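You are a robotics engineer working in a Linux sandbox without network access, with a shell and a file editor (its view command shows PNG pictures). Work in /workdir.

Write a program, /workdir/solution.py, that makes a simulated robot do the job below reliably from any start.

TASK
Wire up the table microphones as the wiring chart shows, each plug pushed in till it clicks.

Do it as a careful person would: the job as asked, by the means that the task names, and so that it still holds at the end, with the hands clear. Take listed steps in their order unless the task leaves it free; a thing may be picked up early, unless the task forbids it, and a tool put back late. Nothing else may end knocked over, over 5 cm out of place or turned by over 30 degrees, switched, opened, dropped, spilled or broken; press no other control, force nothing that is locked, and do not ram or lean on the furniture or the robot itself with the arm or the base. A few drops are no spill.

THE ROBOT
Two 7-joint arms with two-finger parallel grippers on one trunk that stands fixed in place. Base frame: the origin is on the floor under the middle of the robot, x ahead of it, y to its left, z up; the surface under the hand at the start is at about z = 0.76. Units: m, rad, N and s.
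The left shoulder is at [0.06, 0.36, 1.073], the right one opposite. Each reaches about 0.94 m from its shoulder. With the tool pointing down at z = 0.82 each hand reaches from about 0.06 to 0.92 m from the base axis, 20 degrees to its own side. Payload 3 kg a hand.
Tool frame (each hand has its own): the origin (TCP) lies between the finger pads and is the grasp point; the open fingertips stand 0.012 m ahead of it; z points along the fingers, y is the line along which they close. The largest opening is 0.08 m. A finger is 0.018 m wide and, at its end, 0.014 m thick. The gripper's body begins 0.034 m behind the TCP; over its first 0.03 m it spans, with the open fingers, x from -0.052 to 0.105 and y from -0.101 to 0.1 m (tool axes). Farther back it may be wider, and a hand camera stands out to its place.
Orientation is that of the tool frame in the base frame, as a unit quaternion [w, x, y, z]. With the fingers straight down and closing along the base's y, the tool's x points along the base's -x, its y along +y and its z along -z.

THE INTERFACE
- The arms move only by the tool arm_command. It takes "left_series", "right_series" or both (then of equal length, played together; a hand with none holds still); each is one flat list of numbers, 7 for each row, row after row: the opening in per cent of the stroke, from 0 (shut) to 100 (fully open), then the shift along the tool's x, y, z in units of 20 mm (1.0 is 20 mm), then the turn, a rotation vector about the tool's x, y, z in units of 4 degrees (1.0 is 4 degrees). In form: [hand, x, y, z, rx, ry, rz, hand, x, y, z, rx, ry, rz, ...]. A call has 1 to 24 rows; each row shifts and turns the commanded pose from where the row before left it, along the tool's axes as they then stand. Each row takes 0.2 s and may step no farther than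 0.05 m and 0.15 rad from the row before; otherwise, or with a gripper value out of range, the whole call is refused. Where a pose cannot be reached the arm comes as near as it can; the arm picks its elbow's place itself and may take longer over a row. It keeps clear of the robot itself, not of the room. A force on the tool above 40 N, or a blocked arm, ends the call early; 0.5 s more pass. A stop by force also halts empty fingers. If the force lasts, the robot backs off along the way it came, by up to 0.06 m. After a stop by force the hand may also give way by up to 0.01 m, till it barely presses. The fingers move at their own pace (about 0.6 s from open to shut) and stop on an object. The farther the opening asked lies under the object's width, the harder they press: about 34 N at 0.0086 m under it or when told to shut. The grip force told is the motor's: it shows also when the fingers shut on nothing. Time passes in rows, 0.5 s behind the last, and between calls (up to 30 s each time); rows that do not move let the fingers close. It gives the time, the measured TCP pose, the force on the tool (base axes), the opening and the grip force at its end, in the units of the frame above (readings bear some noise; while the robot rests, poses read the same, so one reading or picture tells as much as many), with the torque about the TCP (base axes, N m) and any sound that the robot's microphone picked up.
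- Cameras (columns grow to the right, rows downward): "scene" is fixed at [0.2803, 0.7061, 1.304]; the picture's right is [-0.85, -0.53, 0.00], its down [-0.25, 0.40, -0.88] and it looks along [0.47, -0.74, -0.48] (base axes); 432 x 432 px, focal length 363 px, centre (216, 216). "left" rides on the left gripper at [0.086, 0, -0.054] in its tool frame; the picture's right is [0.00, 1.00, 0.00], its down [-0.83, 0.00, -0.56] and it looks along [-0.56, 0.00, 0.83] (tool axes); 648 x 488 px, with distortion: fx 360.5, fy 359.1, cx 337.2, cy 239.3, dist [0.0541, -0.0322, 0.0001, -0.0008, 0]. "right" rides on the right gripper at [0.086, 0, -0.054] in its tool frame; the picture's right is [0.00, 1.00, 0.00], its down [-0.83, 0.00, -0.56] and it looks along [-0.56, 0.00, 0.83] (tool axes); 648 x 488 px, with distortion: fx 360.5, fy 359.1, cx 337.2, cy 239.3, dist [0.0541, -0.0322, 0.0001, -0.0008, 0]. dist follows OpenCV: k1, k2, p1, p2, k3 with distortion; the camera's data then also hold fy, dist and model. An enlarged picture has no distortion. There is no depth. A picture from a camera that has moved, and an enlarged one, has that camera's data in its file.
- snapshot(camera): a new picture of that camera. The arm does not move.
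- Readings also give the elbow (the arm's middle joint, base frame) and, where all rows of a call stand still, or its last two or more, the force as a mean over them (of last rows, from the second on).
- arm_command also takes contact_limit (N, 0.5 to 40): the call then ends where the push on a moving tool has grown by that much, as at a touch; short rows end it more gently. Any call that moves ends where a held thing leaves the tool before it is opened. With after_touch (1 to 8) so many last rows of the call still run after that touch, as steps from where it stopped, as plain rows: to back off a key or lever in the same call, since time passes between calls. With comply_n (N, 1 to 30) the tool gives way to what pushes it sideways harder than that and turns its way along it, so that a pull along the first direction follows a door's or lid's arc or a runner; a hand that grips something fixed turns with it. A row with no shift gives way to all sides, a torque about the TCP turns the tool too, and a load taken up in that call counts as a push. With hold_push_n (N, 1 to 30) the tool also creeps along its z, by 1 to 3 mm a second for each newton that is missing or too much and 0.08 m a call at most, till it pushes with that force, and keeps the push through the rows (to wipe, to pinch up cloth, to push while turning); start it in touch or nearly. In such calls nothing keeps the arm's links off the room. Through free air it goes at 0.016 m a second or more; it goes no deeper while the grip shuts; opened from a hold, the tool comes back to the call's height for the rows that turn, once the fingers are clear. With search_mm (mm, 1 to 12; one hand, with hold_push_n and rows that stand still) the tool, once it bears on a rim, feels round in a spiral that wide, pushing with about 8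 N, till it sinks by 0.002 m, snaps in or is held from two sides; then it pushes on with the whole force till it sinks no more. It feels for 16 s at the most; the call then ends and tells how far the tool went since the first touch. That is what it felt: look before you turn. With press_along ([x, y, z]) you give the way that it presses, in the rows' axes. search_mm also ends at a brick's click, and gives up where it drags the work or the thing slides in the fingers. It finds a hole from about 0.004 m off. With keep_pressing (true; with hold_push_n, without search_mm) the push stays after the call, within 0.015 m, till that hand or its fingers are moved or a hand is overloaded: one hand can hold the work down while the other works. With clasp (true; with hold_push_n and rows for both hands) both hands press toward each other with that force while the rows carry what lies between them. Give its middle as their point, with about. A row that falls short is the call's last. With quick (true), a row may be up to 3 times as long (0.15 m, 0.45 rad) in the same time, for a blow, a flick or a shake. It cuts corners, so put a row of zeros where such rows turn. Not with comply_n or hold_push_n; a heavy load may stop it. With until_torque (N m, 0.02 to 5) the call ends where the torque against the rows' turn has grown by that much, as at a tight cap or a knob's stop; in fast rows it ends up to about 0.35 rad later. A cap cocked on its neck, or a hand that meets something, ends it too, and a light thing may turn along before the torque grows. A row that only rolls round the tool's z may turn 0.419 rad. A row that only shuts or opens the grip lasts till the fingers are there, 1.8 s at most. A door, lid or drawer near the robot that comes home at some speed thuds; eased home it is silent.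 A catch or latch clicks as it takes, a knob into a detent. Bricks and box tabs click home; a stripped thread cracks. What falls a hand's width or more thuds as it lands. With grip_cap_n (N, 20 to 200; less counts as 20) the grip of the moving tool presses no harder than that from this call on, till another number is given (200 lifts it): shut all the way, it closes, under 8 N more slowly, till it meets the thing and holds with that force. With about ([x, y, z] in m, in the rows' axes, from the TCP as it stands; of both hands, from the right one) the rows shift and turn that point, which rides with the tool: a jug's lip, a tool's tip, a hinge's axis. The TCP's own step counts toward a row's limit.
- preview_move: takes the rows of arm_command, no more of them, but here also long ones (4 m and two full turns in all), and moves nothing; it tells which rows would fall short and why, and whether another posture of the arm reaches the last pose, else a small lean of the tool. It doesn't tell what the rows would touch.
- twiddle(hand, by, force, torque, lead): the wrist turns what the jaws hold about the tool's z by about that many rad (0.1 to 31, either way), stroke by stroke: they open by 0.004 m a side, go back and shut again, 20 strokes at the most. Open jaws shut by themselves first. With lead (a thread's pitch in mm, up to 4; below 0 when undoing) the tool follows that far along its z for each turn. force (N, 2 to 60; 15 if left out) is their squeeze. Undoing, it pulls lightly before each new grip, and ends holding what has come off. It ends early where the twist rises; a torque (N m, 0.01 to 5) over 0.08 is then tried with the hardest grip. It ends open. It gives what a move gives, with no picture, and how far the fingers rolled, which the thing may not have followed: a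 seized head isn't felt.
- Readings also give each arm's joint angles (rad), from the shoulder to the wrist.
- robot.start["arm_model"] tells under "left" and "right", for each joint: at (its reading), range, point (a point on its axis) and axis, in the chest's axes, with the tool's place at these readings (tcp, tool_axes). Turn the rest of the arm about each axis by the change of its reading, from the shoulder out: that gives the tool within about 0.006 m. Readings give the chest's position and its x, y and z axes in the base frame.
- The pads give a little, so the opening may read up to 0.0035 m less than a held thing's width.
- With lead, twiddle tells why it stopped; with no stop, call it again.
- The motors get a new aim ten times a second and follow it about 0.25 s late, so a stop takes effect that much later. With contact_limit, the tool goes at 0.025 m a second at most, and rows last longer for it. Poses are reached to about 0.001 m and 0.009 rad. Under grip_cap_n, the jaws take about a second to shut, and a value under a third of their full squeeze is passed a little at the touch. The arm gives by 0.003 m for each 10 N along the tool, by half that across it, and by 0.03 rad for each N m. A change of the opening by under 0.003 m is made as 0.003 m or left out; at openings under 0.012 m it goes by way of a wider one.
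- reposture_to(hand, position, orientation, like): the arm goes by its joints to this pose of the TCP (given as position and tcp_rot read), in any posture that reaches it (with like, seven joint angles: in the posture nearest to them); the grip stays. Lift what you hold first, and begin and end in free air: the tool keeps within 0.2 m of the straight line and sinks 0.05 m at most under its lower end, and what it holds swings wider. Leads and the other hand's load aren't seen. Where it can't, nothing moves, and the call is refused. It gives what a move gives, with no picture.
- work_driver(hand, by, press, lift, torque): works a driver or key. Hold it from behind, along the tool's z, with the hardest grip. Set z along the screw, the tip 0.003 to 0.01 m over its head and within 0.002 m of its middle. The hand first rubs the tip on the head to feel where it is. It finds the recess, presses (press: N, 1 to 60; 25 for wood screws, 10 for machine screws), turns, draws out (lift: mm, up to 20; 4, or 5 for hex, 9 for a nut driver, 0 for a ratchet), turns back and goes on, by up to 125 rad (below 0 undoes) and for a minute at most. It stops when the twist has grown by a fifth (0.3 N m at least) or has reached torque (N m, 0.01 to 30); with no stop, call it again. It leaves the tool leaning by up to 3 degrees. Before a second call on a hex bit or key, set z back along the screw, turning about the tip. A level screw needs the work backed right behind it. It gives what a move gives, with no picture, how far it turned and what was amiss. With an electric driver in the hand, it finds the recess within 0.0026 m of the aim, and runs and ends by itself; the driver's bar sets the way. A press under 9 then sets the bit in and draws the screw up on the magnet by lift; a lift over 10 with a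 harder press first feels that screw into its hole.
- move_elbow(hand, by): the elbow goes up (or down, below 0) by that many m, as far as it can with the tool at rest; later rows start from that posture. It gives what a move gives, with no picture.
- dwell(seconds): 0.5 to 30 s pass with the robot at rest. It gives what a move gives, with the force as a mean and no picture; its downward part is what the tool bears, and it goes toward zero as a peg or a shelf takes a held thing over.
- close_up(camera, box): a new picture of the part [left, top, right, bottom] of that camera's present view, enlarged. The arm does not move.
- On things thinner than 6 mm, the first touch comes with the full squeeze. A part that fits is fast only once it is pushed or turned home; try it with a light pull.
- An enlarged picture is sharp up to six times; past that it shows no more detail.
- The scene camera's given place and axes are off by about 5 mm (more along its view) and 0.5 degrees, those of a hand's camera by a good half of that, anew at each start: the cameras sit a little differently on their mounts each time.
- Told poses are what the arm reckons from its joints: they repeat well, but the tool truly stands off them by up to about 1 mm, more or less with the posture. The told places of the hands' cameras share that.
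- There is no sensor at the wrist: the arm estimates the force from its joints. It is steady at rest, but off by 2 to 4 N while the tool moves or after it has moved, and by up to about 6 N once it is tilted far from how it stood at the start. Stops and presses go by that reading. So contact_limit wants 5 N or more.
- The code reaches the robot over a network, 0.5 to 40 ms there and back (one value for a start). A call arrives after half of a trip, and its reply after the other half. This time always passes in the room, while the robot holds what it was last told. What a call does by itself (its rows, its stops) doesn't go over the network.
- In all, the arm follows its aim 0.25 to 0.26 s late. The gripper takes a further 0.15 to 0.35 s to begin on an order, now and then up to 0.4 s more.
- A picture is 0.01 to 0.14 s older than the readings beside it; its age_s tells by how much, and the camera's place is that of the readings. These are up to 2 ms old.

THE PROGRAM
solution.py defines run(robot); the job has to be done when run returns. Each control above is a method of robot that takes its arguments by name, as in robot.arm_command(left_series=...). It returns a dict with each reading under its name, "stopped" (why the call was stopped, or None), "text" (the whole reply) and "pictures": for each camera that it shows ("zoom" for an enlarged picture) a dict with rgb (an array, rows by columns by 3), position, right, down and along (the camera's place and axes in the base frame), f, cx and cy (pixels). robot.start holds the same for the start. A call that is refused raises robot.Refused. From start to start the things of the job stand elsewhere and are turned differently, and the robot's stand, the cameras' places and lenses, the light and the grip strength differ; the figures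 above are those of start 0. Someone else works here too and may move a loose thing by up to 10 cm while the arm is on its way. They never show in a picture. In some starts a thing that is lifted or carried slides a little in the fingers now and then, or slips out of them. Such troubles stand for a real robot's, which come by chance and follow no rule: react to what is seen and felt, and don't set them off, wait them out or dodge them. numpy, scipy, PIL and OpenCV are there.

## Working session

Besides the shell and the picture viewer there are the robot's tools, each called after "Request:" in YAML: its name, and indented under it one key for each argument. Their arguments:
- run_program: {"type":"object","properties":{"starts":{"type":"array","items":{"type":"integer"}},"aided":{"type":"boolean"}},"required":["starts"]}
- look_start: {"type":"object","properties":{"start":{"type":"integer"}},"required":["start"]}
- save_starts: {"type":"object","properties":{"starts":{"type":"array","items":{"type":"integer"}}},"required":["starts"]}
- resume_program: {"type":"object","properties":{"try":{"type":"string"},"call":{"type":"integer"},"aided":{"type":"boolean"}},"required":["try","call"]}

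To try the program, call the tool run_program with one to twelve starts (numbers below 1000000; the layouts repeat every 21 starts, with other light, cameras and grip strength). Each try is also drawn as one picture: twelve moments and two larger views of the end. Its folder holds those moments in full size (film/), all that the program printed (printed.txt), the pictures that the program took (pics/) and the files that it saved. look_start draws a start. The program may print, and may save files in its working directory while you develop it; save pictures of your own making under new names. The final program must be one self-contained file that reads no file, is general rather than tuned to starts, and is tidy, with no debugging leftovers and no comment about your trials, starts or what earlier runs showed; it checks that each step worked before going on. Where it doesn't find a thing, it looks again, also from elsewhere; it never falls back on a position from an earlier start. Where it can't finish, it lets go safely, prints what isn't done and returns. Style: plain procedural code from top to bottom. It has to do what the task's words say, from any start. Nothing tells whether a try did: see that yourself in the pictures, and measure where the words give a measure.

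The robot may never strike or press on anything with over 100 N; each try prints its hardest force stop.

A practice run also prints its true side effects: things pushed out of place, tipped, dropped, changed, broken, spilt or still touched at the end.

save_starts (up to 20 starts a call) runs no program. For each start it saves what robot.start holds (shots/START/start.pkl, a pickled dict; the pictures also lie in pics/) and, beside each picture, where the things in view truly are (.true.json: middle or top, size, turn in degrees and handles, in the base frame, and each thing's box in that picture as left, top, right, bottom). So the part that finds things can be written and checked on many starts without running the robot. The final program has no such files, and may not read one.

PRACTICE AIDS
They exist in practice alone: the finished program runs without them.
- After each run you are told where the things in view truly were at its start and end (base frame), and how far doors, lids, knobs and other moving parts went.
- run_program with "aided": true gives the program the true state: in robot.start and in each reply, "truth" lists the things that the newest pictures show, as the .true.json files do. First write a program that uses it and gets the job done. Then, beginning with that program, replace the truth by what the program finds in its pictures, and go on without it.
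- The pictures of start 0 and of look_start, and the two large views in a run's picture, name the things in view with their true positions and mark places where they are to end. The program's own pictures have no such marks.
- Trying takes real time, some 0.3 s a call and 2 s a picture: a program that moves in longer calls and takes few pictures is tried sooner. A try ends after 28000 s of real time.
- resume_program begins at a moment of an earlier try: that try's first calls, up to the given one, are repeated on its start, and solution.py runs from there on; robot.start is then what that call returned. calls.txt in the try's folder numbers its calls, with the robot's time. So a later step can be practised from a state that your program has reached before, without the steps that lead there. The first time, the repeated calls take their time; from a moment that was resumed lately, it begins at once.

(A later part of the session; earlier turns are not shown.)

```bash
cd /workdir && wc -l src/*.py dev/*.py && cat src/a_base.py src/b_camera.py
```

```text
   149 src/a_base.py
   103 src/b_camera.py
   157 src/c_units.py
   223 src/d_leads.py
   146 src/e_moves.py
   349 src/f_plug.py
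   250 src/g_plan.py
     8 dev/charts.py
    30 dev/data.py
    38 dev/dbg.py
    22 dev/e1.py
    23 dev/e2.py
    17 dev/e3.py
    34 dev/e4.py
    15 dev/e4lib.py
    16 dev/e5.py
     9 dev/e6.py
     8 dev/e7.py
    17 dev/e8.py
    35 dev/f1.py
    51 dev/f2.py
    12 dev/f3.py
    21 dev/g1.py
    44 dev/g2.py
    31 dev/g3.py
    38 dev/lg.py
    59 dev/lib0.py
    12 dev/lib1.py
    18 dev/maps.py
    12 dev/mont.py
    22 dev/off.py
    21 dev/ortho.py
    26 dev/p1.py
    43 dev/p10.py
     9 dev/p11.py
    16 dev/p12.py
    14 dev/p2.py
    48 dev/p3.py
    16 dev/p4.py
    21 dev/p5.py
    30 dev/p6.py
    26 dev/p7.py
    93 dev/p8.py
    27 dev/p9.py
    19 dev/q1.py
    57 dev/q2.py
     8 dev/q3.py
    45 dev/q4.py
    48 dev/q5.py
    17 dev/r1.py
    22 dev/r2.py
    14 dev/rlib.py
    11 dev/sh.py
    11 dev/shm.py
     3 dev/stack.py
     6 dev/t_all.py
    18 dev/t_along.py
    30 dev/t_draw.py
    17 dev/t_empty.py
    15 dev/t_ends.py
    13 dev/t_ends2.py
    23 dev/t_face.py
    18 dev/t_false.py
     8 dev/t_follow.py
    13 dev/t_held.py
    11 dev/t_hover.py
    22 dev/t_labels.py
    17 dev/t_leads.py
    14 dev/t_lev.py
    15 dev/t_ortho.py
    27 dev/t_plan.py
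    25 dev/t_room.py
    22 dev/t_room2.py
    12 dev/t_side.py
    34 dev/t_step.py
    18 dev/t_u2.py
    23 dev/t_units.py
    14 dev/t_wide.py
    13 dev/t_zoomheld.py
  3042 total
"""Wires up the table microphones.

Headings are in degrees about the vertical (0 is straight ahead).  A hand's tilt is how far its
fingers lean toward its heading; its camera is on the side that it leans away from.
"""
import cv2
import numpy as np
from scipy import ndimage
from scipy.optimize import least_squares
from scipy.spatial.transform import Rotation

TABLE_Z, TABLE_EDGE_X = 0.760, 0.545
UP = np.array([0.0, 0.0, 1.0])
SIDE = {'left': 1, 'right': -1}
SHOULDER = {'left': np.array([0.06, 0.36, 1.073]), 'right': np.array([0.06, -0.36, 1.073])}

state = {}


# ---------------------------------------------------------------- geometry

def ahead(heading):
    a = np.radians(heading)
    return np.array([np.cos(a), np.sin(a), 0.0])


def leftward(heading):
    return ahead(heading + 90)


def wrap(angle):
    return (angle + 180) % 360 - 180


def heading_of(vector):
    return np.degrees(np.arctan2(vector[1], vector[0]))


def at_height(point, z):
    return np.array([point[0], point[1], z])


def tool_axes(heading, tilt, roll=0.0):
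    return Rotation.from_euler('ZXY', [heading, roll, 180 - tilt], degrees=True).as_matrix()


def level_axes(heading):
    return np.column_stack([ahead(heading), leftward(heading), UP])


# ---------------------------------------------------------------- the arms

def call(name, **arguments):
    reply = getattr(state['robot'], name)(**arguments)
    state['now'] = {**state['now'], **reply}
    state['clicked'] |= any(line.startswith('heard') and 'snap' in line for line in reply['text'].split('\n'))
    return reply


def tool_pose(hand):
    w, x, y, z = state['now'][hand + '_tcp_rot']
    return np.array(state['now'][hand + '_position'], float), Rotation.from_quat([x, y, z, w]).as_matrix()


def wrist_middle(hand, point):
    return heading_of(point - SHOULDER[hand]) - 44 * SIDE[hand]


def wrist_heading(hand, point, heading):
    """The heading, give or take whole turns, that lies nearest the middle of the wrist's range."""
    return wrist_middle(hand, point) + wrap(heading - wrist_middle(hand, point))


def reaches(hand, point, heading, tilt, roll=0.0):
    pointing = tool_axes(heading, tilt, roll)[:, 2]
    wrist = point - 0.207 * pointing - SHOULDER[hand]
    stretch = np.hypot(wrist @ pointing, np.linalg.norm(np.cross(wrist, pointing)) - 0.088)
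    return stretch < 0.695 and abs(wrap(heading - wrist_middle(hand, point))) < 158


def stance(hand):
    """Place, heading, tilt and roll of a hand."""
    point, axes = tool_pose(hand)
    heading = heading_of(axes[:, 1]) - 90
    heading = state['heading'][hand] + wrap(heading - state['heading'][hand])
    tilt = np.arctan2(axes[:, 2] @ ahead(heading), -axes[:, 0] @ ahead(heading))
    return point, heading, np.degrees(tilt), np.degrees(np.arcsin(axes[2, 1]))


def row_between(opening, begin, end):
    axes = tool_axes(*begin[1:])
    turn = Rotation.from_matrix(axes.T @ tool_axes(*end[1:])).as_rotvec(degrees=True)
    return [min(opening / 0.0008, 100), *(axes.T @ (end[0] - begin[0]) / 0.02), *(turn / 4)]


def between(begin, end, share):
    return tuple(a + (b - a) * share for a, b in zip(begin, end))


def play(hand, rows, **options):
    for first in range(0, len(rows), 22):
        series = [float(value) for row in rows[first:first + 22] for value in row]
        reply = call('arm_command', **{hand + '_series': series}, **options)
        state['heading'][hand] = stance(hand)[1]
        if reply['stopped']:
            dbg('   stopped', hand, reply['stopped'][:150], stance(hand))
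            break
    return reply


def go(hand, stances, step=0.045, **options):
    """Moves a hand through stances, slowly where it goes down among things; with no roll given, the fingertips are level."""
    way = [stance(hand)]
    for end in stances:
        begin, end = way[-1], (*end, 0.0)[:4]
        turn = np.linalg.norm(np.subtract(end[1:], begin[1:]))
        sinking = min(begin[0][2], TRAVEL_Z) - end[0][2]
        count = max(1, int(np.ceil(max(np.linalg.norm(end[0] - begin[0]) / step, sinking / 0.018, turn / 7.5))))
        way += [between(begin, end, (k + 1) / count) for k in range(count)]
    return play(hand, [row_between(state['opening'][hand], *ends) for ends in zip(way, way[1:])], **options)


def shift(hand, by, step=0.02, **options):
    point, *angles = stance(hand)
    return go(hand, [(point + by, *angles)], step, **options)


def settle(hand, point, *angles):
    """Corrects the hand till it stands as asked; tells whether it came near."""
    for _ in range(3):
        if np.linalg.norm(stance(hand)[0] - point) > 0.0004:
            go(hand, [(point, *angles)], 0.015)
    return np.linalg.norm(stance(hand)[0] - point) < 0.002


def set_fingers(hand, opening):
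    state['opening'][hand] = min(opening, 0.08)
    return play(hand, [[state['opening'][hand] / 0.0008, 0, 0, 0, 0, 0, 0]])


def force_on(hand):
    return np.array(state['now'][hand + '_force'], float)


def start(robot):
    state.update(robot=robot, now=dict(robot.start), heading={hand: 0.0 for hand in SIDE}, working=None,
                 opening={hand: 0.08 for hand in SIDE}, mount={hand: CAMERA_MOUNT for hand in SIDE},
                 wired=[], latched={}, failed=[], tipped=1, clicked=False, held=None)
    state['first view'] = {hand: make_view(hand, robot.start['pictures'][hand]) for hand in SIDE}


# ---------------------------------------------------------------- the hand cameras

CAMERA_MOUNT = np.array([0.086, 0.0, -0.054])
PAD_REAR_X, PAD_FRONT_X, PAD_TIP_Z, PAD_TOP_Z, PAD_DEPTH = 0.0112, -0.0055, 0.0086, -0.0073, 0.0081


def make_view(hand, picture):
    point, axes = tool_pose(hand)
    return {'rgb': picture['rgb'].astype(np.float32), 'tool': (point, axes),
            'origin': point + axes @ state['mount'][hand],
            'axes': np.array([picture['right'], picture['down'], picture['along']], float),
            'focal': np.array([picture['f'], picture.get('fy', picture['f'])]),
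            'centre': np.array([picture['cx'], picture['cy']]) - 0.5,
            'dist': np.array(picture.get('dist', np.zeros(5)), float),
            'opening': state['now'][hand + '_opening'], 'hand': hand}


def look(hand):
    return make_view(hand, call('snapshot', camera=hand)['pictures'][hand])


def project(view, points):
    """Pixels of points; those behind the camera or far to its side land outside the picture."""
    local = (points - view['origin']) @ view['axes'].T
    depth = np.maximum(local[..., 2], 1e-4)
    x, y = np.clip(local[..., 0] / depth, -1.3, 1.3), np.clip(local[..., 1] / depth, -1.0, 1.0)
    k1, k2, p1, p2, k3 = view['dist']
    r2 = np.minimum(x * x + y * y, 1.6)
    gain = 1 + r2 * (k1 + r2 * (k2 + r2 * k3))
    bent = np.stack([x * gain + 2 * p1 * x * y + p2 * (r2 + 2 * x * x),
                     y * gain + 2 * p2 * x * y + p1 * (r2 + 2 * y * y)], -1)
    return view['centre'] + view['focal'] * bent


def sample(image, pixels):
    flat = np.asarray(pixels, np.float32).reshape(-1, 2)
    padded = np.vstack([flat, np.zeros((-len(flat) % 512, 2), np.float32)]).reshape(-1, 512, 2)
    values = cv2.remap(image, padded, None, cv2.INTER_LINEAR, borderMode=cv2.BORDER_REPLICATE)
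    return values.reshape((-1,) + image.shape[2:])[:len(flat)].reshape(pixels.shape[:-1] + image.shape[2:])


def blur(image, sigma):
    return cv2.GaussianBlur(np.asarray(image, np.float32), (0, 0), sigma)


def clear_of_fingers(view):
    """1 where the picture shows the room, 0 on its rim and on the hand's own fingers."""
    point, axes = view['tool']
    free = np.zeros(view['rgb'].shape[:2], np.uint8)
    free[2:-2, 2:-2] = 1
    for side in (-1, 1):
        corners = np.array([[x, side * (view['opening'] / 2 + y), z] for x in (-0.011, 0.013)
                            for y, z in ((-0.002, 0.011), (0.016, 0.011), (-0.002, -0.012), (0.03, -0.04), (0.02, -0.01))])
        cv2.fillConvexPoly(free, cv2.convexHull(project(view, point + corners @ axes.T).astype(np.int32)), 0)
    return free.astype(np.float32)


def mount_seen_in(view):
    """Where the camera sits on the hand, from the edges of the finger pads in its picture."""
    point, axes = view['tool']
    half = view['opening'] / 2
    ends = np.array([edge for s in (-1, 1) for edge in (
        [(PAD_REAR_X, s * (half + PAD_DEPTH), PAD_TOP_Z + 0.002), (PAD_REAR_X - 0.001, s * (half + PAD_DEPTH), PAD_TIP_Z - 0.002)],
        [(PAD_REAR_X - 0.001, s * (half + 0.002), PAD_TIP_Z), (PAD_REAR_X - 0.001, s * (half + 0.007), PAD_TIP_Z)],
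        [(PAD_FRONT_X, s * (half + 0.001), PAD_TOP_Z), (PAD_FRONT_X, s * (half + 0.005), PAD_TOP_Z)])])
    share = np.linspace(0, 1, 8)[None, :, None]
    edges = point + (ends[:, :1] * (1 - share) + ends[:, 1:] * share) @ axes.T
    pixels = project(view, edges)
    run = pixels[:, -1] - pixels[:, 0]
    normal = np.stack([-run[:, 1], run[:, 0]], 1) / np.linalg.norm(run, axis=1)[:, None]
    pads = project(view, point + np.repeat([[0, -half - 0.004, 0.002], [0, half + 0.004, 0.002]], 3, 0) @ axes.T)
    normal *= np.sign(((pixels.mean(1) - pads) * normal).sum(1))[:, None]

    image = blur(view['rgb'], 1.0)
    steps = np.arange(-0.0105, 0.0106, 0.00075)
    offsets = np.stack(np.meshgrid(steps, steps, steps), -1).reshape(-1, 3)
    tried = project(view, edges - offsets[:, None, None])
    levels = np.log(image + 8)
    step = sample(levels, tried + 2.5 * normal[:, None]) - sample(levels, tried - 2.5 * normal[:, None])
    contrast = np.minimum(np.linalg.norm(step, axis=-1), 1.0)
    contrast[:, [0, 3]] = 2 * np.clip(step[:, [0, 3]].mean(-1), 0, 1)
    offset = offsets[np.argmax(contrast.mean((1, 2)) - 0.002 * ((offsets / 0.003) ** 2).sum(1))]

    for span in (5.0, 3.5):
        pixels = project(view, edges - offset)
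        across = np.arange(-span, span + 0.01, 0.25)
        profile = sample(image, pixels[:, None] + across[:, None, None] * normal[:, None, None]).mean(2)
        slope = np.linalg.norm(profile[:, 8:] - profile[:, :-8], axis=-1) + 1e-3
        crest = np.maximum(slope - 0.7 * slope.max(1, keepdims=True), 0)
        found = pixels.mean(1) + normal * ((crest * across[4:-4]).sum(1) / crest.sum(1))[:, None]
        weight = np.minimum(slope.max(1) / 15, 1)
        offset = least_squares(lambda x: ((project(view, edges - x).mean(1) - found) * normal).sum(1) * weight,
                               offset, x_scale=1e-3, loss='soft_l1', f_scale=0.7).x
    return axes.T @ (view['origin'] + offset - point)


def calibrate(hand, views):
    """Sets the camera's place on the hand from these pictures, and corrects them too."""
    state['mount'][hand] = np.median([mount_seen_in(view) for view in views], axis=0)
    for view in views:
        view['origin'] = view['tool'][0] + view['tool'][1] @ state['mount'][hand]
```

```bash
cd /workdir && cat src/c_units.py
```

```text
# ---------------------------------------------------------------- units and their sockets

LOW_Z, HIGH_Z = 0.784, 0.840
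# Each socket: its colour, how far left of its unit's middle it is, and its height.
STACK_SOCKETS = {'control LINE': ('blue', -0.095, LOW_Z), 'control USB': ('white', -0.010, LOW_Z),
                 'control REC': ('red', 0.085, LOW_Z), 'call box USB': ('white', -0.056, HIGH_Z),
                 'recorder IN': ('red', 0.033, HIGH_Z), 'recorder PHONES': ('red', 0.093, HIGH_Z)}
SEAT_SOCKETS = {'IN': ('blue', 0.032, LOW_Z), 'OUT': ('blue', -0.032, LOW_Z)}
STACK_SIZE, SEAT_SIZE = (0.130, 0.244, 0.114), (0.120, 0.116, 0.0545)
PLATE_HOLE = {'blue': (0.0148, 0.0112), 'white': (0.0134, 0.0058), 'red': (0.0055, 0.0055)}


def colour_level(rgb, colour):
    red, green, blue = np.moveaxis(rgb, -1, 0)
    if colour == 'blue':
        return np.maximum(blue - np.maximum(red, (red + green) / 2), 0)
    if colour == 'red':
        return np.maximum(red - 1.75 * green + 0.25 * blue, 0)
    return np.minimum(np.minimum(red, green), blue)


def plate_pattern(colour, across, up, soft):
    """How strongly a socket's plate shows its colour at these offsets from its middle."""
    def box(width, height):
        return (np.clip((width / 2 - np.abs(across)) / soft + 0.5, 0, 1)
                * np.clip((height / 2 - np.abs(up)) / soft + 0.5, 0, 1))
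    face = 0.65 if colour == 'white' else 0.0
    return face + (1 - face) * box(0.022, 0.017) - box(*PLATE_HOLE[colour])


def plate_map(view, colour, places):
    """How well a plate fits the picture at each of these places."""
    level = blur(colour_level(view['rgb'], colour), 0.8)
    across, up = (a.ravel() for a in np.meshgrid(np.array([-13, -9, -4.5, 0, 4.5, 9, 13]) / 1000,
                                                 np.array([-10.5, -7, -2, 2, 7, 10.5]) / 1000))
    pattern = plate_pattern(colour, across, up, 0.002)
    pattern = (pattern - pattern.mean()) / np.linalg.norm(pattern - pattern.mean())
    middle = project(view, places)
    rise = project(view, places + 0.01 * UP) - middle
    best = np.zeros(places.shape[:-1])
    for heading in (-20, 0, 20):
        side = project(view, places + 0.01 * leftward(heading)) - middle
        values = np.stack([sample(level, middle + 100 * (a * side + u * rise)) for a, u in zip(across, up)], -1)
        values -= values.mean(-1, keepdims=True)
        best = np.maximum(best, values @ pattern / np.sqrt((values ** 2).sum(-1) + 300))
    return best * sample(clear_of_fingers(view), middle)


def find_plates(views, colour, z=LOW_Z):
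    """The empty sockets of a colour at this height, from left to right."""
    x, y = np.meshgrid(np.arange(0.68, 0.92, 0.002), np.arange(-0.80, 0.50, 0.0015), indexing='ij')
    places = np.dstack([x, y, np.full_like(x, z)])
    fit = np.max([plate_map(view, colour, places) for view in views], axis=0)
    peaks = (fit == ndimage.maximum_filter(fit, size=(41, 41))) & (fit > 0.72)
    return sorted(places[peaks], key=lambda place: -place[1])


def make_unit(place, heading, size, sockets):
    return {'place': at_height(place, TABLE_Z), 'heading': heading, 'size': size, 'sockets': sockets}


def unit_of(socket):
    return next(unit for unit in state['units'].values() if socket in unit['sockets'])


def socket_place(unit, name):
    _, left, z = unit['sockets'][name]
    return at_height(unit['place'] + left * leftward(unit['heading']), z)


def find_units(views):
    """The stack of control unit, call box and recorder, and the four seats; None unless all are seen."""
    blues = find_plates(views, 'blue')
    span = STACK_SOCKETS['control REC'][1] - STACK_SOCKETS['control LINE'][1]
    pairs = [(red, blue) for red in find_plates(views, 'red') for blue in blues
             if red[1] > blue[1] and abs(np.linalg.norm(red - blue) - span) < 0.010]
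    if not pairs:
        return None
    rec, line = pairs[0]
    heading = heading_of(rec - line) - 90
    units = {'stack': make_unit(line - STACK_SOCKETS['control LINE'][1] * leftward(heading), heading,
                                STACK_SIZE, STACK_SOCKETS)}
    rest = [blue for blue in blues if blue[1] < line[1]]
    while len(rest) > 1:
        left = rest.pop(0)
        if abs(np.linalg.norm(left - rest[0]) - 2 * SEAT_SOCKETS['IN'][1]) < 0.011:
            right, name = rest.pop(0), f'seat {len(units)}'
            units[name] = make_unit((left + right) / 2, heading_of(left - right) - 90, SEAT_SIZE,
                                    {f'{name} {port}': socket for port, socket in SEAT_SOCKETS.items()})
    return units if len(units) == 5 else None


def follow_unit(view, socket):
    """Shifts a unit that has been moved to where a picture shows this socket of it."""
    unit = unit_of(socket)
    colour, left, z = unit['sockets'][socket]
    others = project(view, np.array([socket_place(other, name) for other in state['units'].values()
                                     for name in other['sockets'] if name != socket]))
    shifts = [plate - socket_place(unit, socket) for plate in find_plates([view], colour, z)
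              if np.linalg.norm(others - project(view, plate), axis=1).min() > 12]
    shifts = [shift for shift in shifts if np.linalg.norm(shift) < 0.12]
    if shifts:
        twin_on_right = any((kind, height) == (colour, z) and offset < left for kind, offset, height in unit['sockets'].values())
        unit['place'] = unit['place'] + shifts[0 if twin_on_right else -1]
        dbg('  FOLLOW', socket, shifts)


def plate_ray(view, unit, name, within=0.007):
    """The direction in which the picture shows a socket's middle, or None."""
    colour, place, left = unit['sockets'][name][0], socket_place(unit, name), leftward(unit['heading'])
    grain, reach = 0.00025, int(within / 0.00025)
    across, up = np.meshgrid(np.arange(-54 - reach, 55 + reach) * grain, np.arange(-42 - reach, 43 + reach) * grain)
    pixels = project(view, place + across[..., None] * left + up[..., None] * UP)
    if sample(clear_of_fingers(view), pixels[reach:-reach, reach:-reach]).min() < 0.5:
        return None
    pattern = plate_pattern(colour, across, up, 0.0008)[reach:-reach, reach:-reach]
    fit = cv2.matchTemplate(sample(colour_level(view['rgb'], colour), pixels), pattern.astype(np.float32),
                            cv2.TM_CCOEFF_NORMED)
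    if fit.max() < 0.7:
        return None
    crest = np.maximum(fit - fit.max() + 0.03, 0)
    row, column = np.array(ndimage.center_of_mass(crest)) - reach
    ray = place + grain * (column * left + row * UP) - view['origin']
    return ray / np.linalg.norm(ray)


def fit_unit(unit, views):
    """Moves a unit to where the pictures show its sockets; returns the sightings."""
    def misses(x, sightings):
        trial = {**unit, 'place': at_height(x, TABLE_Z), 'heading': 1000 * x[2]}
        offsets = [np.cross(socket_place(trial, name) + x[3] * UP - view['origin'], ray) for name, view, ray in sightings]
        return 1000 * np.append(np.ravel(offsets), 0.5 * x[3])

    for _ in range(2):
        sightings = [(name, view, plate_ray(view, unit, name)) for name in unit['sockets'] for view in views]
        sightings = [sighting for sighting in sightings if sighting[2] is not None]
        if len({name for name, _, _ in sightings}) < 2:
            break
        x = least_squares(misses, [*unit['place'][:2], unit['heading'] / 1000, 0], args=(sightings,),
                          x_scale=1e-3, loss='soft_l1').x
        unit.update(place=at_height(x, TABLE_Z), heading=1000 * x[2], rise=x[3])
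    return sightings


def face_heading(view, unit):
    """A unit's heading, from the edge that its light face makes with the table."""
    turn, back, left = np.meshgrid(np.arange(-15, 15.1, 0.25), np.arange(-0.008, 0.0081, 0.0004),
                                   np.linspace(-0.45, 0.45, 40) * unit['size'][1], indexing='ij')
    heading = np.radians(unit['heading'] + turn)
    edge = (unit['place'] + back[..., None] * ahead(unit['heading'])
            + left[..., None] * np.stack([-np.sin(heading), np.cos(heading), 0 * heading], -1))
    level = np.log(blur(colour_level(view['rgb'], 'white'), 1.0) + 20)
    above, below = project(view, edge + 0.001 * UP), project(view, edge - 0.001 * UP)
    step = np.clip(sample(level, above) - sample(level, below), 0, 1) * sample(clear_of_fingers(view), below)
    return unit['heading'] + turn.flat[step.mean(-1).argmax() * turn.shape[-1]]
```

```bash
cd /workdir && cat src/d_leads.py
```

```text
# ---------------------------------------------------------------- plugs and cords

PLUG_Z, CORD_Z, CORD_LENGTH = 0.7665, 0.7630, 0.284
BODY_LENGTH, BODY_HEIGHT, BOOT_LENGTH, BOOT_WIDTH = 0.026, 0.013, 0.010, 0.009
BODY_WIDTH = {'blue': 0.016, 'white': 0.016, 'red': 0.013}
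TIP_LENGTH = {'blue': 0.013, 'white': 0.009, 'red': 0.014}
FULL_LEVEL = {'blue': 60.0, 'white': 110.0, 'red': 60.0}
MAP_CORNER, MAP_END, MAP_GRAIN = np.array([0.48, -0.84]), np.array([0.92, 0.70]), 0.001


def plug_in(socket, short_by=0.0):
    """The plug as it stands in a socket."""
    unit = unit_of(socket)
    return {'colour': unit['sockets'][socket][0], 'heading': unit['heading'], 'socket': socket,
            'place': socket_place(unit, socket) - (BODY_LENGTH / 2 + short_by) * ahead(unit['heading'])}


def boot_end(plug):
    return plug['place'] - (BODY_LENGTH / 2 + BOOT_LENGTH) * ahead(plug['heading'])


def obstacles():
    """The units and the plugs in them as boxes: middle, axes and half sizes."""
    boxes = [(unit['place'] + unit['size'][0] / 2 * ahead(unit['heading']), level_axes(unit['heading']),
              np.array(unit['size']) * [0.5, 0.5, 1]) for unit in state['units'].values()]
    for plug in map(plug_in, state['wired']):
        boxes.append((plug['place'] - BOOT_LENGTH / 2 * ahead(plug['heading']), level_axes(plug['heading']),
                      np.array([0.020, 0.012, 0.009])))
    return boxes


def box_corners(half):
    return np.array([[x, y, z] for x in (-1, 1) for y in (-1, 1) for z in (-1, 1)]) * half


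def mark_colours(view):
    """Adds to a picture from above how much each colour stands out in narrow things on the table."""
    view['free'] = clear_of_fingers(view)
    for middle, axes, half in obstacles():
        corners = middle + box_corners(half) @ axes.T
        corners[:, 2] = np.maximum(corners[:, 2], TABLE_Z + 0.012)
        if abs(middle[1] - view['origin'][1]) < 0.5:
            cv2.fillConvexPoly(view['free'], cv2.convexHull(project(view, corners).astype(np.int32)), 0)
    for colour, full in FULL_LEVEL.items():
        level = blur(colour_level(view['rgb'], colour), 0.7)
        view[colour] = cv2.morphologyEx(level, cv2.MORPH_TOPHAT, np.ones((41, 41), np.uint8)) / full
    return view


def map_table(views):
    """Maps from above of how strongly the nearest picture shows each colour, and of the wide things among them.

    The lamps' reflections are white too, but they move with the camera: white has to show in two pictures.
    """
    x, y = np.meshgrid(*(np.arange(a, b, MAP_GRAIN) for a, b in zip(MAP_CORNER, MAP_END)), indexing='ij')
    places = np.dstack([x, y, np.full_like(x, PLUG_Z - 0.002)])
    pixels = [project(view, places) for view in views]
    distances = [np.where(sample(view['free'], seen) > 0.99, np.linalg.norm(places - view['origin'], axis=-1), 9)
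                 for view, seen in zip(views, pixels)]
    order = np.argsort(distances + [0 * x + 5], axis=0)[:2]
    table = {}
    for colour in FULL_LEVEL:
        levels = np.array([sample(view[colour], seen) for view, seen in zip(views, pixels)] + [0 * x], np.float32)
        first, second = np.take_along_axis(levels, order, 0)
        table[colour] = np.where(order[1] < len(views), np.minimum(first, second), first) if colour == 'white' else first
        table['wide', colour] = cv2.morphologyEx(table[colour], cv2.MORPH_OPEN,
                                                 cv2.getStructuringElement(cv2.MORPH_ELLIPSE, (9, 9)))
    table['cords'] = np.minimum(np.max([table[colour] for colour in FULL_LEVEL], axis=0), 1)
    table['plugs'] = np.minimum(np.max([table['wide', colour] for colour in FULL_LEVEL], axis=0), 1)
    return table


def map_at(layer, places):
    return sample(state['table'][layer], (places[..., 1::-1] - MAP_CORNER[::-1]) / MAP_GRAIN)


def plug_pattern(colour):
    """Points round a plug, along it and across, and how much of its colour each should show."""
    along, across = (a.ravel() for a in np.meshgrid(np.arange(-0.039, 0.034, 0.002), np.arange(-0.014, 0.0141, 0.002)))
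    width = np.select([along > BODY_LENGTH / 2, along > -BODY_LENGTH / 2, along > -BODY_LENGTH / 2 - BOOT_LENGTH],
                      [-1, BODY_WIDTH[colour] + 0.001, 0.008], 0.005)
    shown = np.clip((width / 2 - np.abs(across)) / 0.003 + 0.5, 0, 1)
    if colour == 'white':
        shown[(along > BODY_LENGTH / 2) & (along < BODY_LENGTH / 2 + TIP_LENGTH[colour]) & (np.abs(across) < 0.007)] = 0.5
    return along, across, (shown - shown.mean()) / np.linalg.norm(shown - shown.mean())


def find_plugs(colour):
    """What looks like a plug of this colour on the table, best seen first."""
    along, across, pattern = plug_pattern(colour)

    def best_fit(place, heading, shifts, turns):
        x, y, turn = (a.reshape(-1, 1) for a in np.meshgrid(place[0] + shifts, place[1] + shifts, heading + turns))
        cos, sin = np.cos(np.radians(turn)), np.sin(np.radians(turn))
        values = map_at(colour, np.stack([x + along * cos - across * sin, y + along * sin + across * cos], -1))
        values -= values.mean(1, keepdims=True)
        fit = values @ pattern / np.sqrt((values ** 2).sum(1) + 0.004 * len(pattern))
        return (x.flat[fit.argmax()], y.flat[fit.argmax()]), turn.flat[fit.argmax()], fit.max()

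    wide = blur(state['table']['wide', colour], 4)
    wide[:int((TABLE_EDGE_X - 0.015 - MAP_CORNER[0]) / MAP_GRAIN)] = 0
    found = []
    for cell in np.argwhere((wide == ndimage.maximum_filter(wide, 13)) & (wide > 0.25)):
        place, heading, fit = best_fit(MAP_CORNER + MAP_GRAIN * cell, 0, np.arange(-0.009, 0.01, 0.003), np.arange(0, 360, 10))
        if fit > 0.55:
            place, heading, fit = best_fit(place, heading, np.arange(-0.003, 0.0031, 0.00075), np.arange(-9, 10, 1.5))
            found.append({'colour': colour, 'place': at_height(place, PLUG_Z), 'heading': wrap(heading), 'fit': fit})
    plugs = []
    for plug in sorted(found, key=lambda plug: -plug['fit']):
        if plug['fit'] > 0.65 and all(np.linalg.norm(plug['place'] - other['place']) > 0.015 for other in plugs):
            plugs.append(plug)
    return plugs[:12]


def follow_cord(plug):
    """The likeliest ways of the cord that leaves a plug: for each length near a cord's, points, last headings and costs."""
    step, turns = 0.005, np.arange(-24, 25, 6)
    ways, headings, costs = boot_end(plug)[None, None, :2], np.array([plug['heading'] + 180.0]), np.zeros(1)
    ends = []
    for length in np.arange(step, CORD_LENGTH + 0.03, step):
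        parent, turn = np.repeat(np.arange(len(costs)), len(turns)), np.tile(turns, len(costs))
        headings = headings[parent] + turn
        points = ways[parent, -1] + step * np.column_stack([np.cos(np.radians(headings)), np.sin(np.radians(headings))])
        # A cord that leaves a socket hangs in the air at first, and shows a little off its place.
        unsure = 'socket' in plug and length < 0.03
        costs = costs[parent] + (turn / 20) ** 2 + np.clip(1 - map_at(plug['colour'], points), 0, 0.1 if unsure else 1)
        order = np.argsort(costs)
        cells = np.round(points[order] / 0.002) @ [1e3, 1e6] + headings[order] % 360 // 12
        keep = order[np.sort(np.unique(cells, return_index=True)[1])[:900]]
        ways, headings, costs = np.concatenate([ways[parent[keep]], points[keep, None]], 1), headings[keep], costs[keep]
        if length > CORD_LENGTH - 0.03:
            ends.append((ways, headings, costs + ((length - CORD_LENGTH) / 0.008) ** 2))
    return ends


def best_way(cord, other=None):
    """The cost and the points of a cord's likeliest way, to another plug if one is given."""
    best = (np.inf, None)
    for ways, headings, costs in cord:
        if other:
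            costs = (costs + np.linalg.norm(ways[:, -1] - boot_end(other)[:2], axis=1) / 0.002
                     + (wrap(headings - other['heading']) / 20) ** 2)
        if costs.min() < best[0]:
            best = (costs.min(), ways[costs.argmin()])
    return best


def pairings(plugs, costs, limit):
    """All ways to pair off these plugs, with their cost; two plugs that are left over cost as much as the limit."""
    if not plugs:
        return [(0.0, [])]
    first, *rest = plugs
    ways = [(cost + limit / 2, pairs) for cost, pairs in pairings(rest, costs, limit)]
    for other in rest:
        if costs[first, other] < limit:
            ways += [(cost + costs[first, other], pairs + [(first, other)])
                     for cost, pairs in pairings([plug for plug in rest if plug != other], costs, limit)]
    return ways


def find_leads(colour, socket=None, limit=36):
    """The loose leads of a colour, or the one that hangs from a socket.

    Each has its two plugs, its cord's points, and by how much this pairing beats any other.
    """
    plugs = ([plug_in(socket)] if socket else []) + find_plugs(colour)
    cords = [follow_cord(plug) for plug in plugs]
    ways = [[best_way(cord, plug) for plug in plugs] for cord in cords]
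    costs = np.array([[cost for cost, _ in row] for row in ways]).reshape(len(plugs), len(plugs))
    doubt = np.array([40 * max(0.85 - plug.get('fit', 1), 0) for plug in plugs])
    costs = np.minimum(costs, costs.T) + doubt + doubt[:, None]
    (least, pairs), *others = sorted(pairings(list(range(len(plugs))), costs, limit))
    leads = [{'plugs': (plugs[a], plugs[b]), 'cord': min(ways[a][b], ways[b][a], key=lambda way: way[0])[1],
              'margin': next(cost for cost, rival in others if (a, b) not in rival) - least, 'cost': costs[a, b]}
             for a, b in pairs]
    return [lead for lead in leads if lead['plugs'][0].get('socket') == socket]


def half_seen_leads(colour, socket=None):
    """The likeliest lead of which only one plug shows; the other one is taken to lie where its cord ends."""
    leads = []
    for plug in [plug_in(socket)] if socket else find_plugs(colour):
        cost, cord = best_way(follow_cord(plug))
        heading = heading_of(cord[-1] - cord[-2])
        place = at_height(cord[-1], PLUG_Z) + (BOOT_LENGTH + BODY_LENGTH / 2) * ahead(heading)
        if cost < 45:
            leads.append({'plugs': (plug, {'colour': colour, 'place': place, 'heading': heading, 'guessed': True}),
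                          'cord': cord, 'margin': 0.0, 'cost': cost})
    return sorted(leads, key=lambda lead: lead['cost'])[:1]


def fit_plug(view, plug, spans):
    """Moves a plug till its outline fits a close picture.

    Spans: how far it may be off along, across and up (m), in heading and in pitch (degrees).
    """
    corners = box_corners(np.array([BODY_LENGTH, BODY_WIDTH[plug['colour']], BODY_HEIGHT]) / 2)
    axes, chance = level_axes(plug['heading']), np.random.default_rng(0)

    def outlines(changes):
        turns = Rotation.from_euler('ZY', changes[:, 3:] * [1, -1], degrees=True).as_matrix()
        return project(view, plug['place'] + (changes[:, None, :3] + corners @ turns.transpose(0, 2, 1)) @ axes.T)

    level = blur(colour_level(view['rgb'], plug['colour']), 1.0)
    near = project(view, plug['place'] + chance.uniform(-0.012, 0.012, (400, 3)) * [1, 1, 0])
    level = np.minimum(level / max(0.8 * np.percentile(sample(level, near), 85), 0.5 * FULL_LEVEL[plug['colour']]), 1)
    best, spans = np.zeros(5), np.array(spans, float)
    for shrink, reach in ((1, 5.0), (0.5, 3.5), (0.25, 2.5), (0.15, 2.0), (0.08, 2.0)):
        changes = np.clip(best + shrink * spans * chance.uniform(-1, 1, (2000, 5)), -spans, spans)
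        hull = cv2.convexHull(outlines(best[None])[0].astype(np.float32), returnPoints=False).ravel()
        begin = outlines(changes)[:, hull]
        run = np.roll(begin, -1, 1) - begin
        length = np.linalg.norm(run, axis=-1)
        outward = (np.stack([run[..., 1], -run[..., 0]], -1) / length[..., None])[:, :, None]
        edge = begin[:, :, None] + run[:, :, None] * np.linspace(0.06, 0.94, 9)[:, None]
        soft = blur(level, reach / 2.5)
        step = (sample(soft, edge - reach * outward) - sample(soft, edge + reach * outward)).mean(-1)
        fit = (step * length).sum(1) / length.sum(1)
        best = changes[np.argsort(-fit)[:15]].mean(0)
    return {**plug, 'place': plug['place'] + axes @ best[:3], 'heading': plug['heading'] + best[3],
            'pitch': best[4], 'fit': fit.max()}
```

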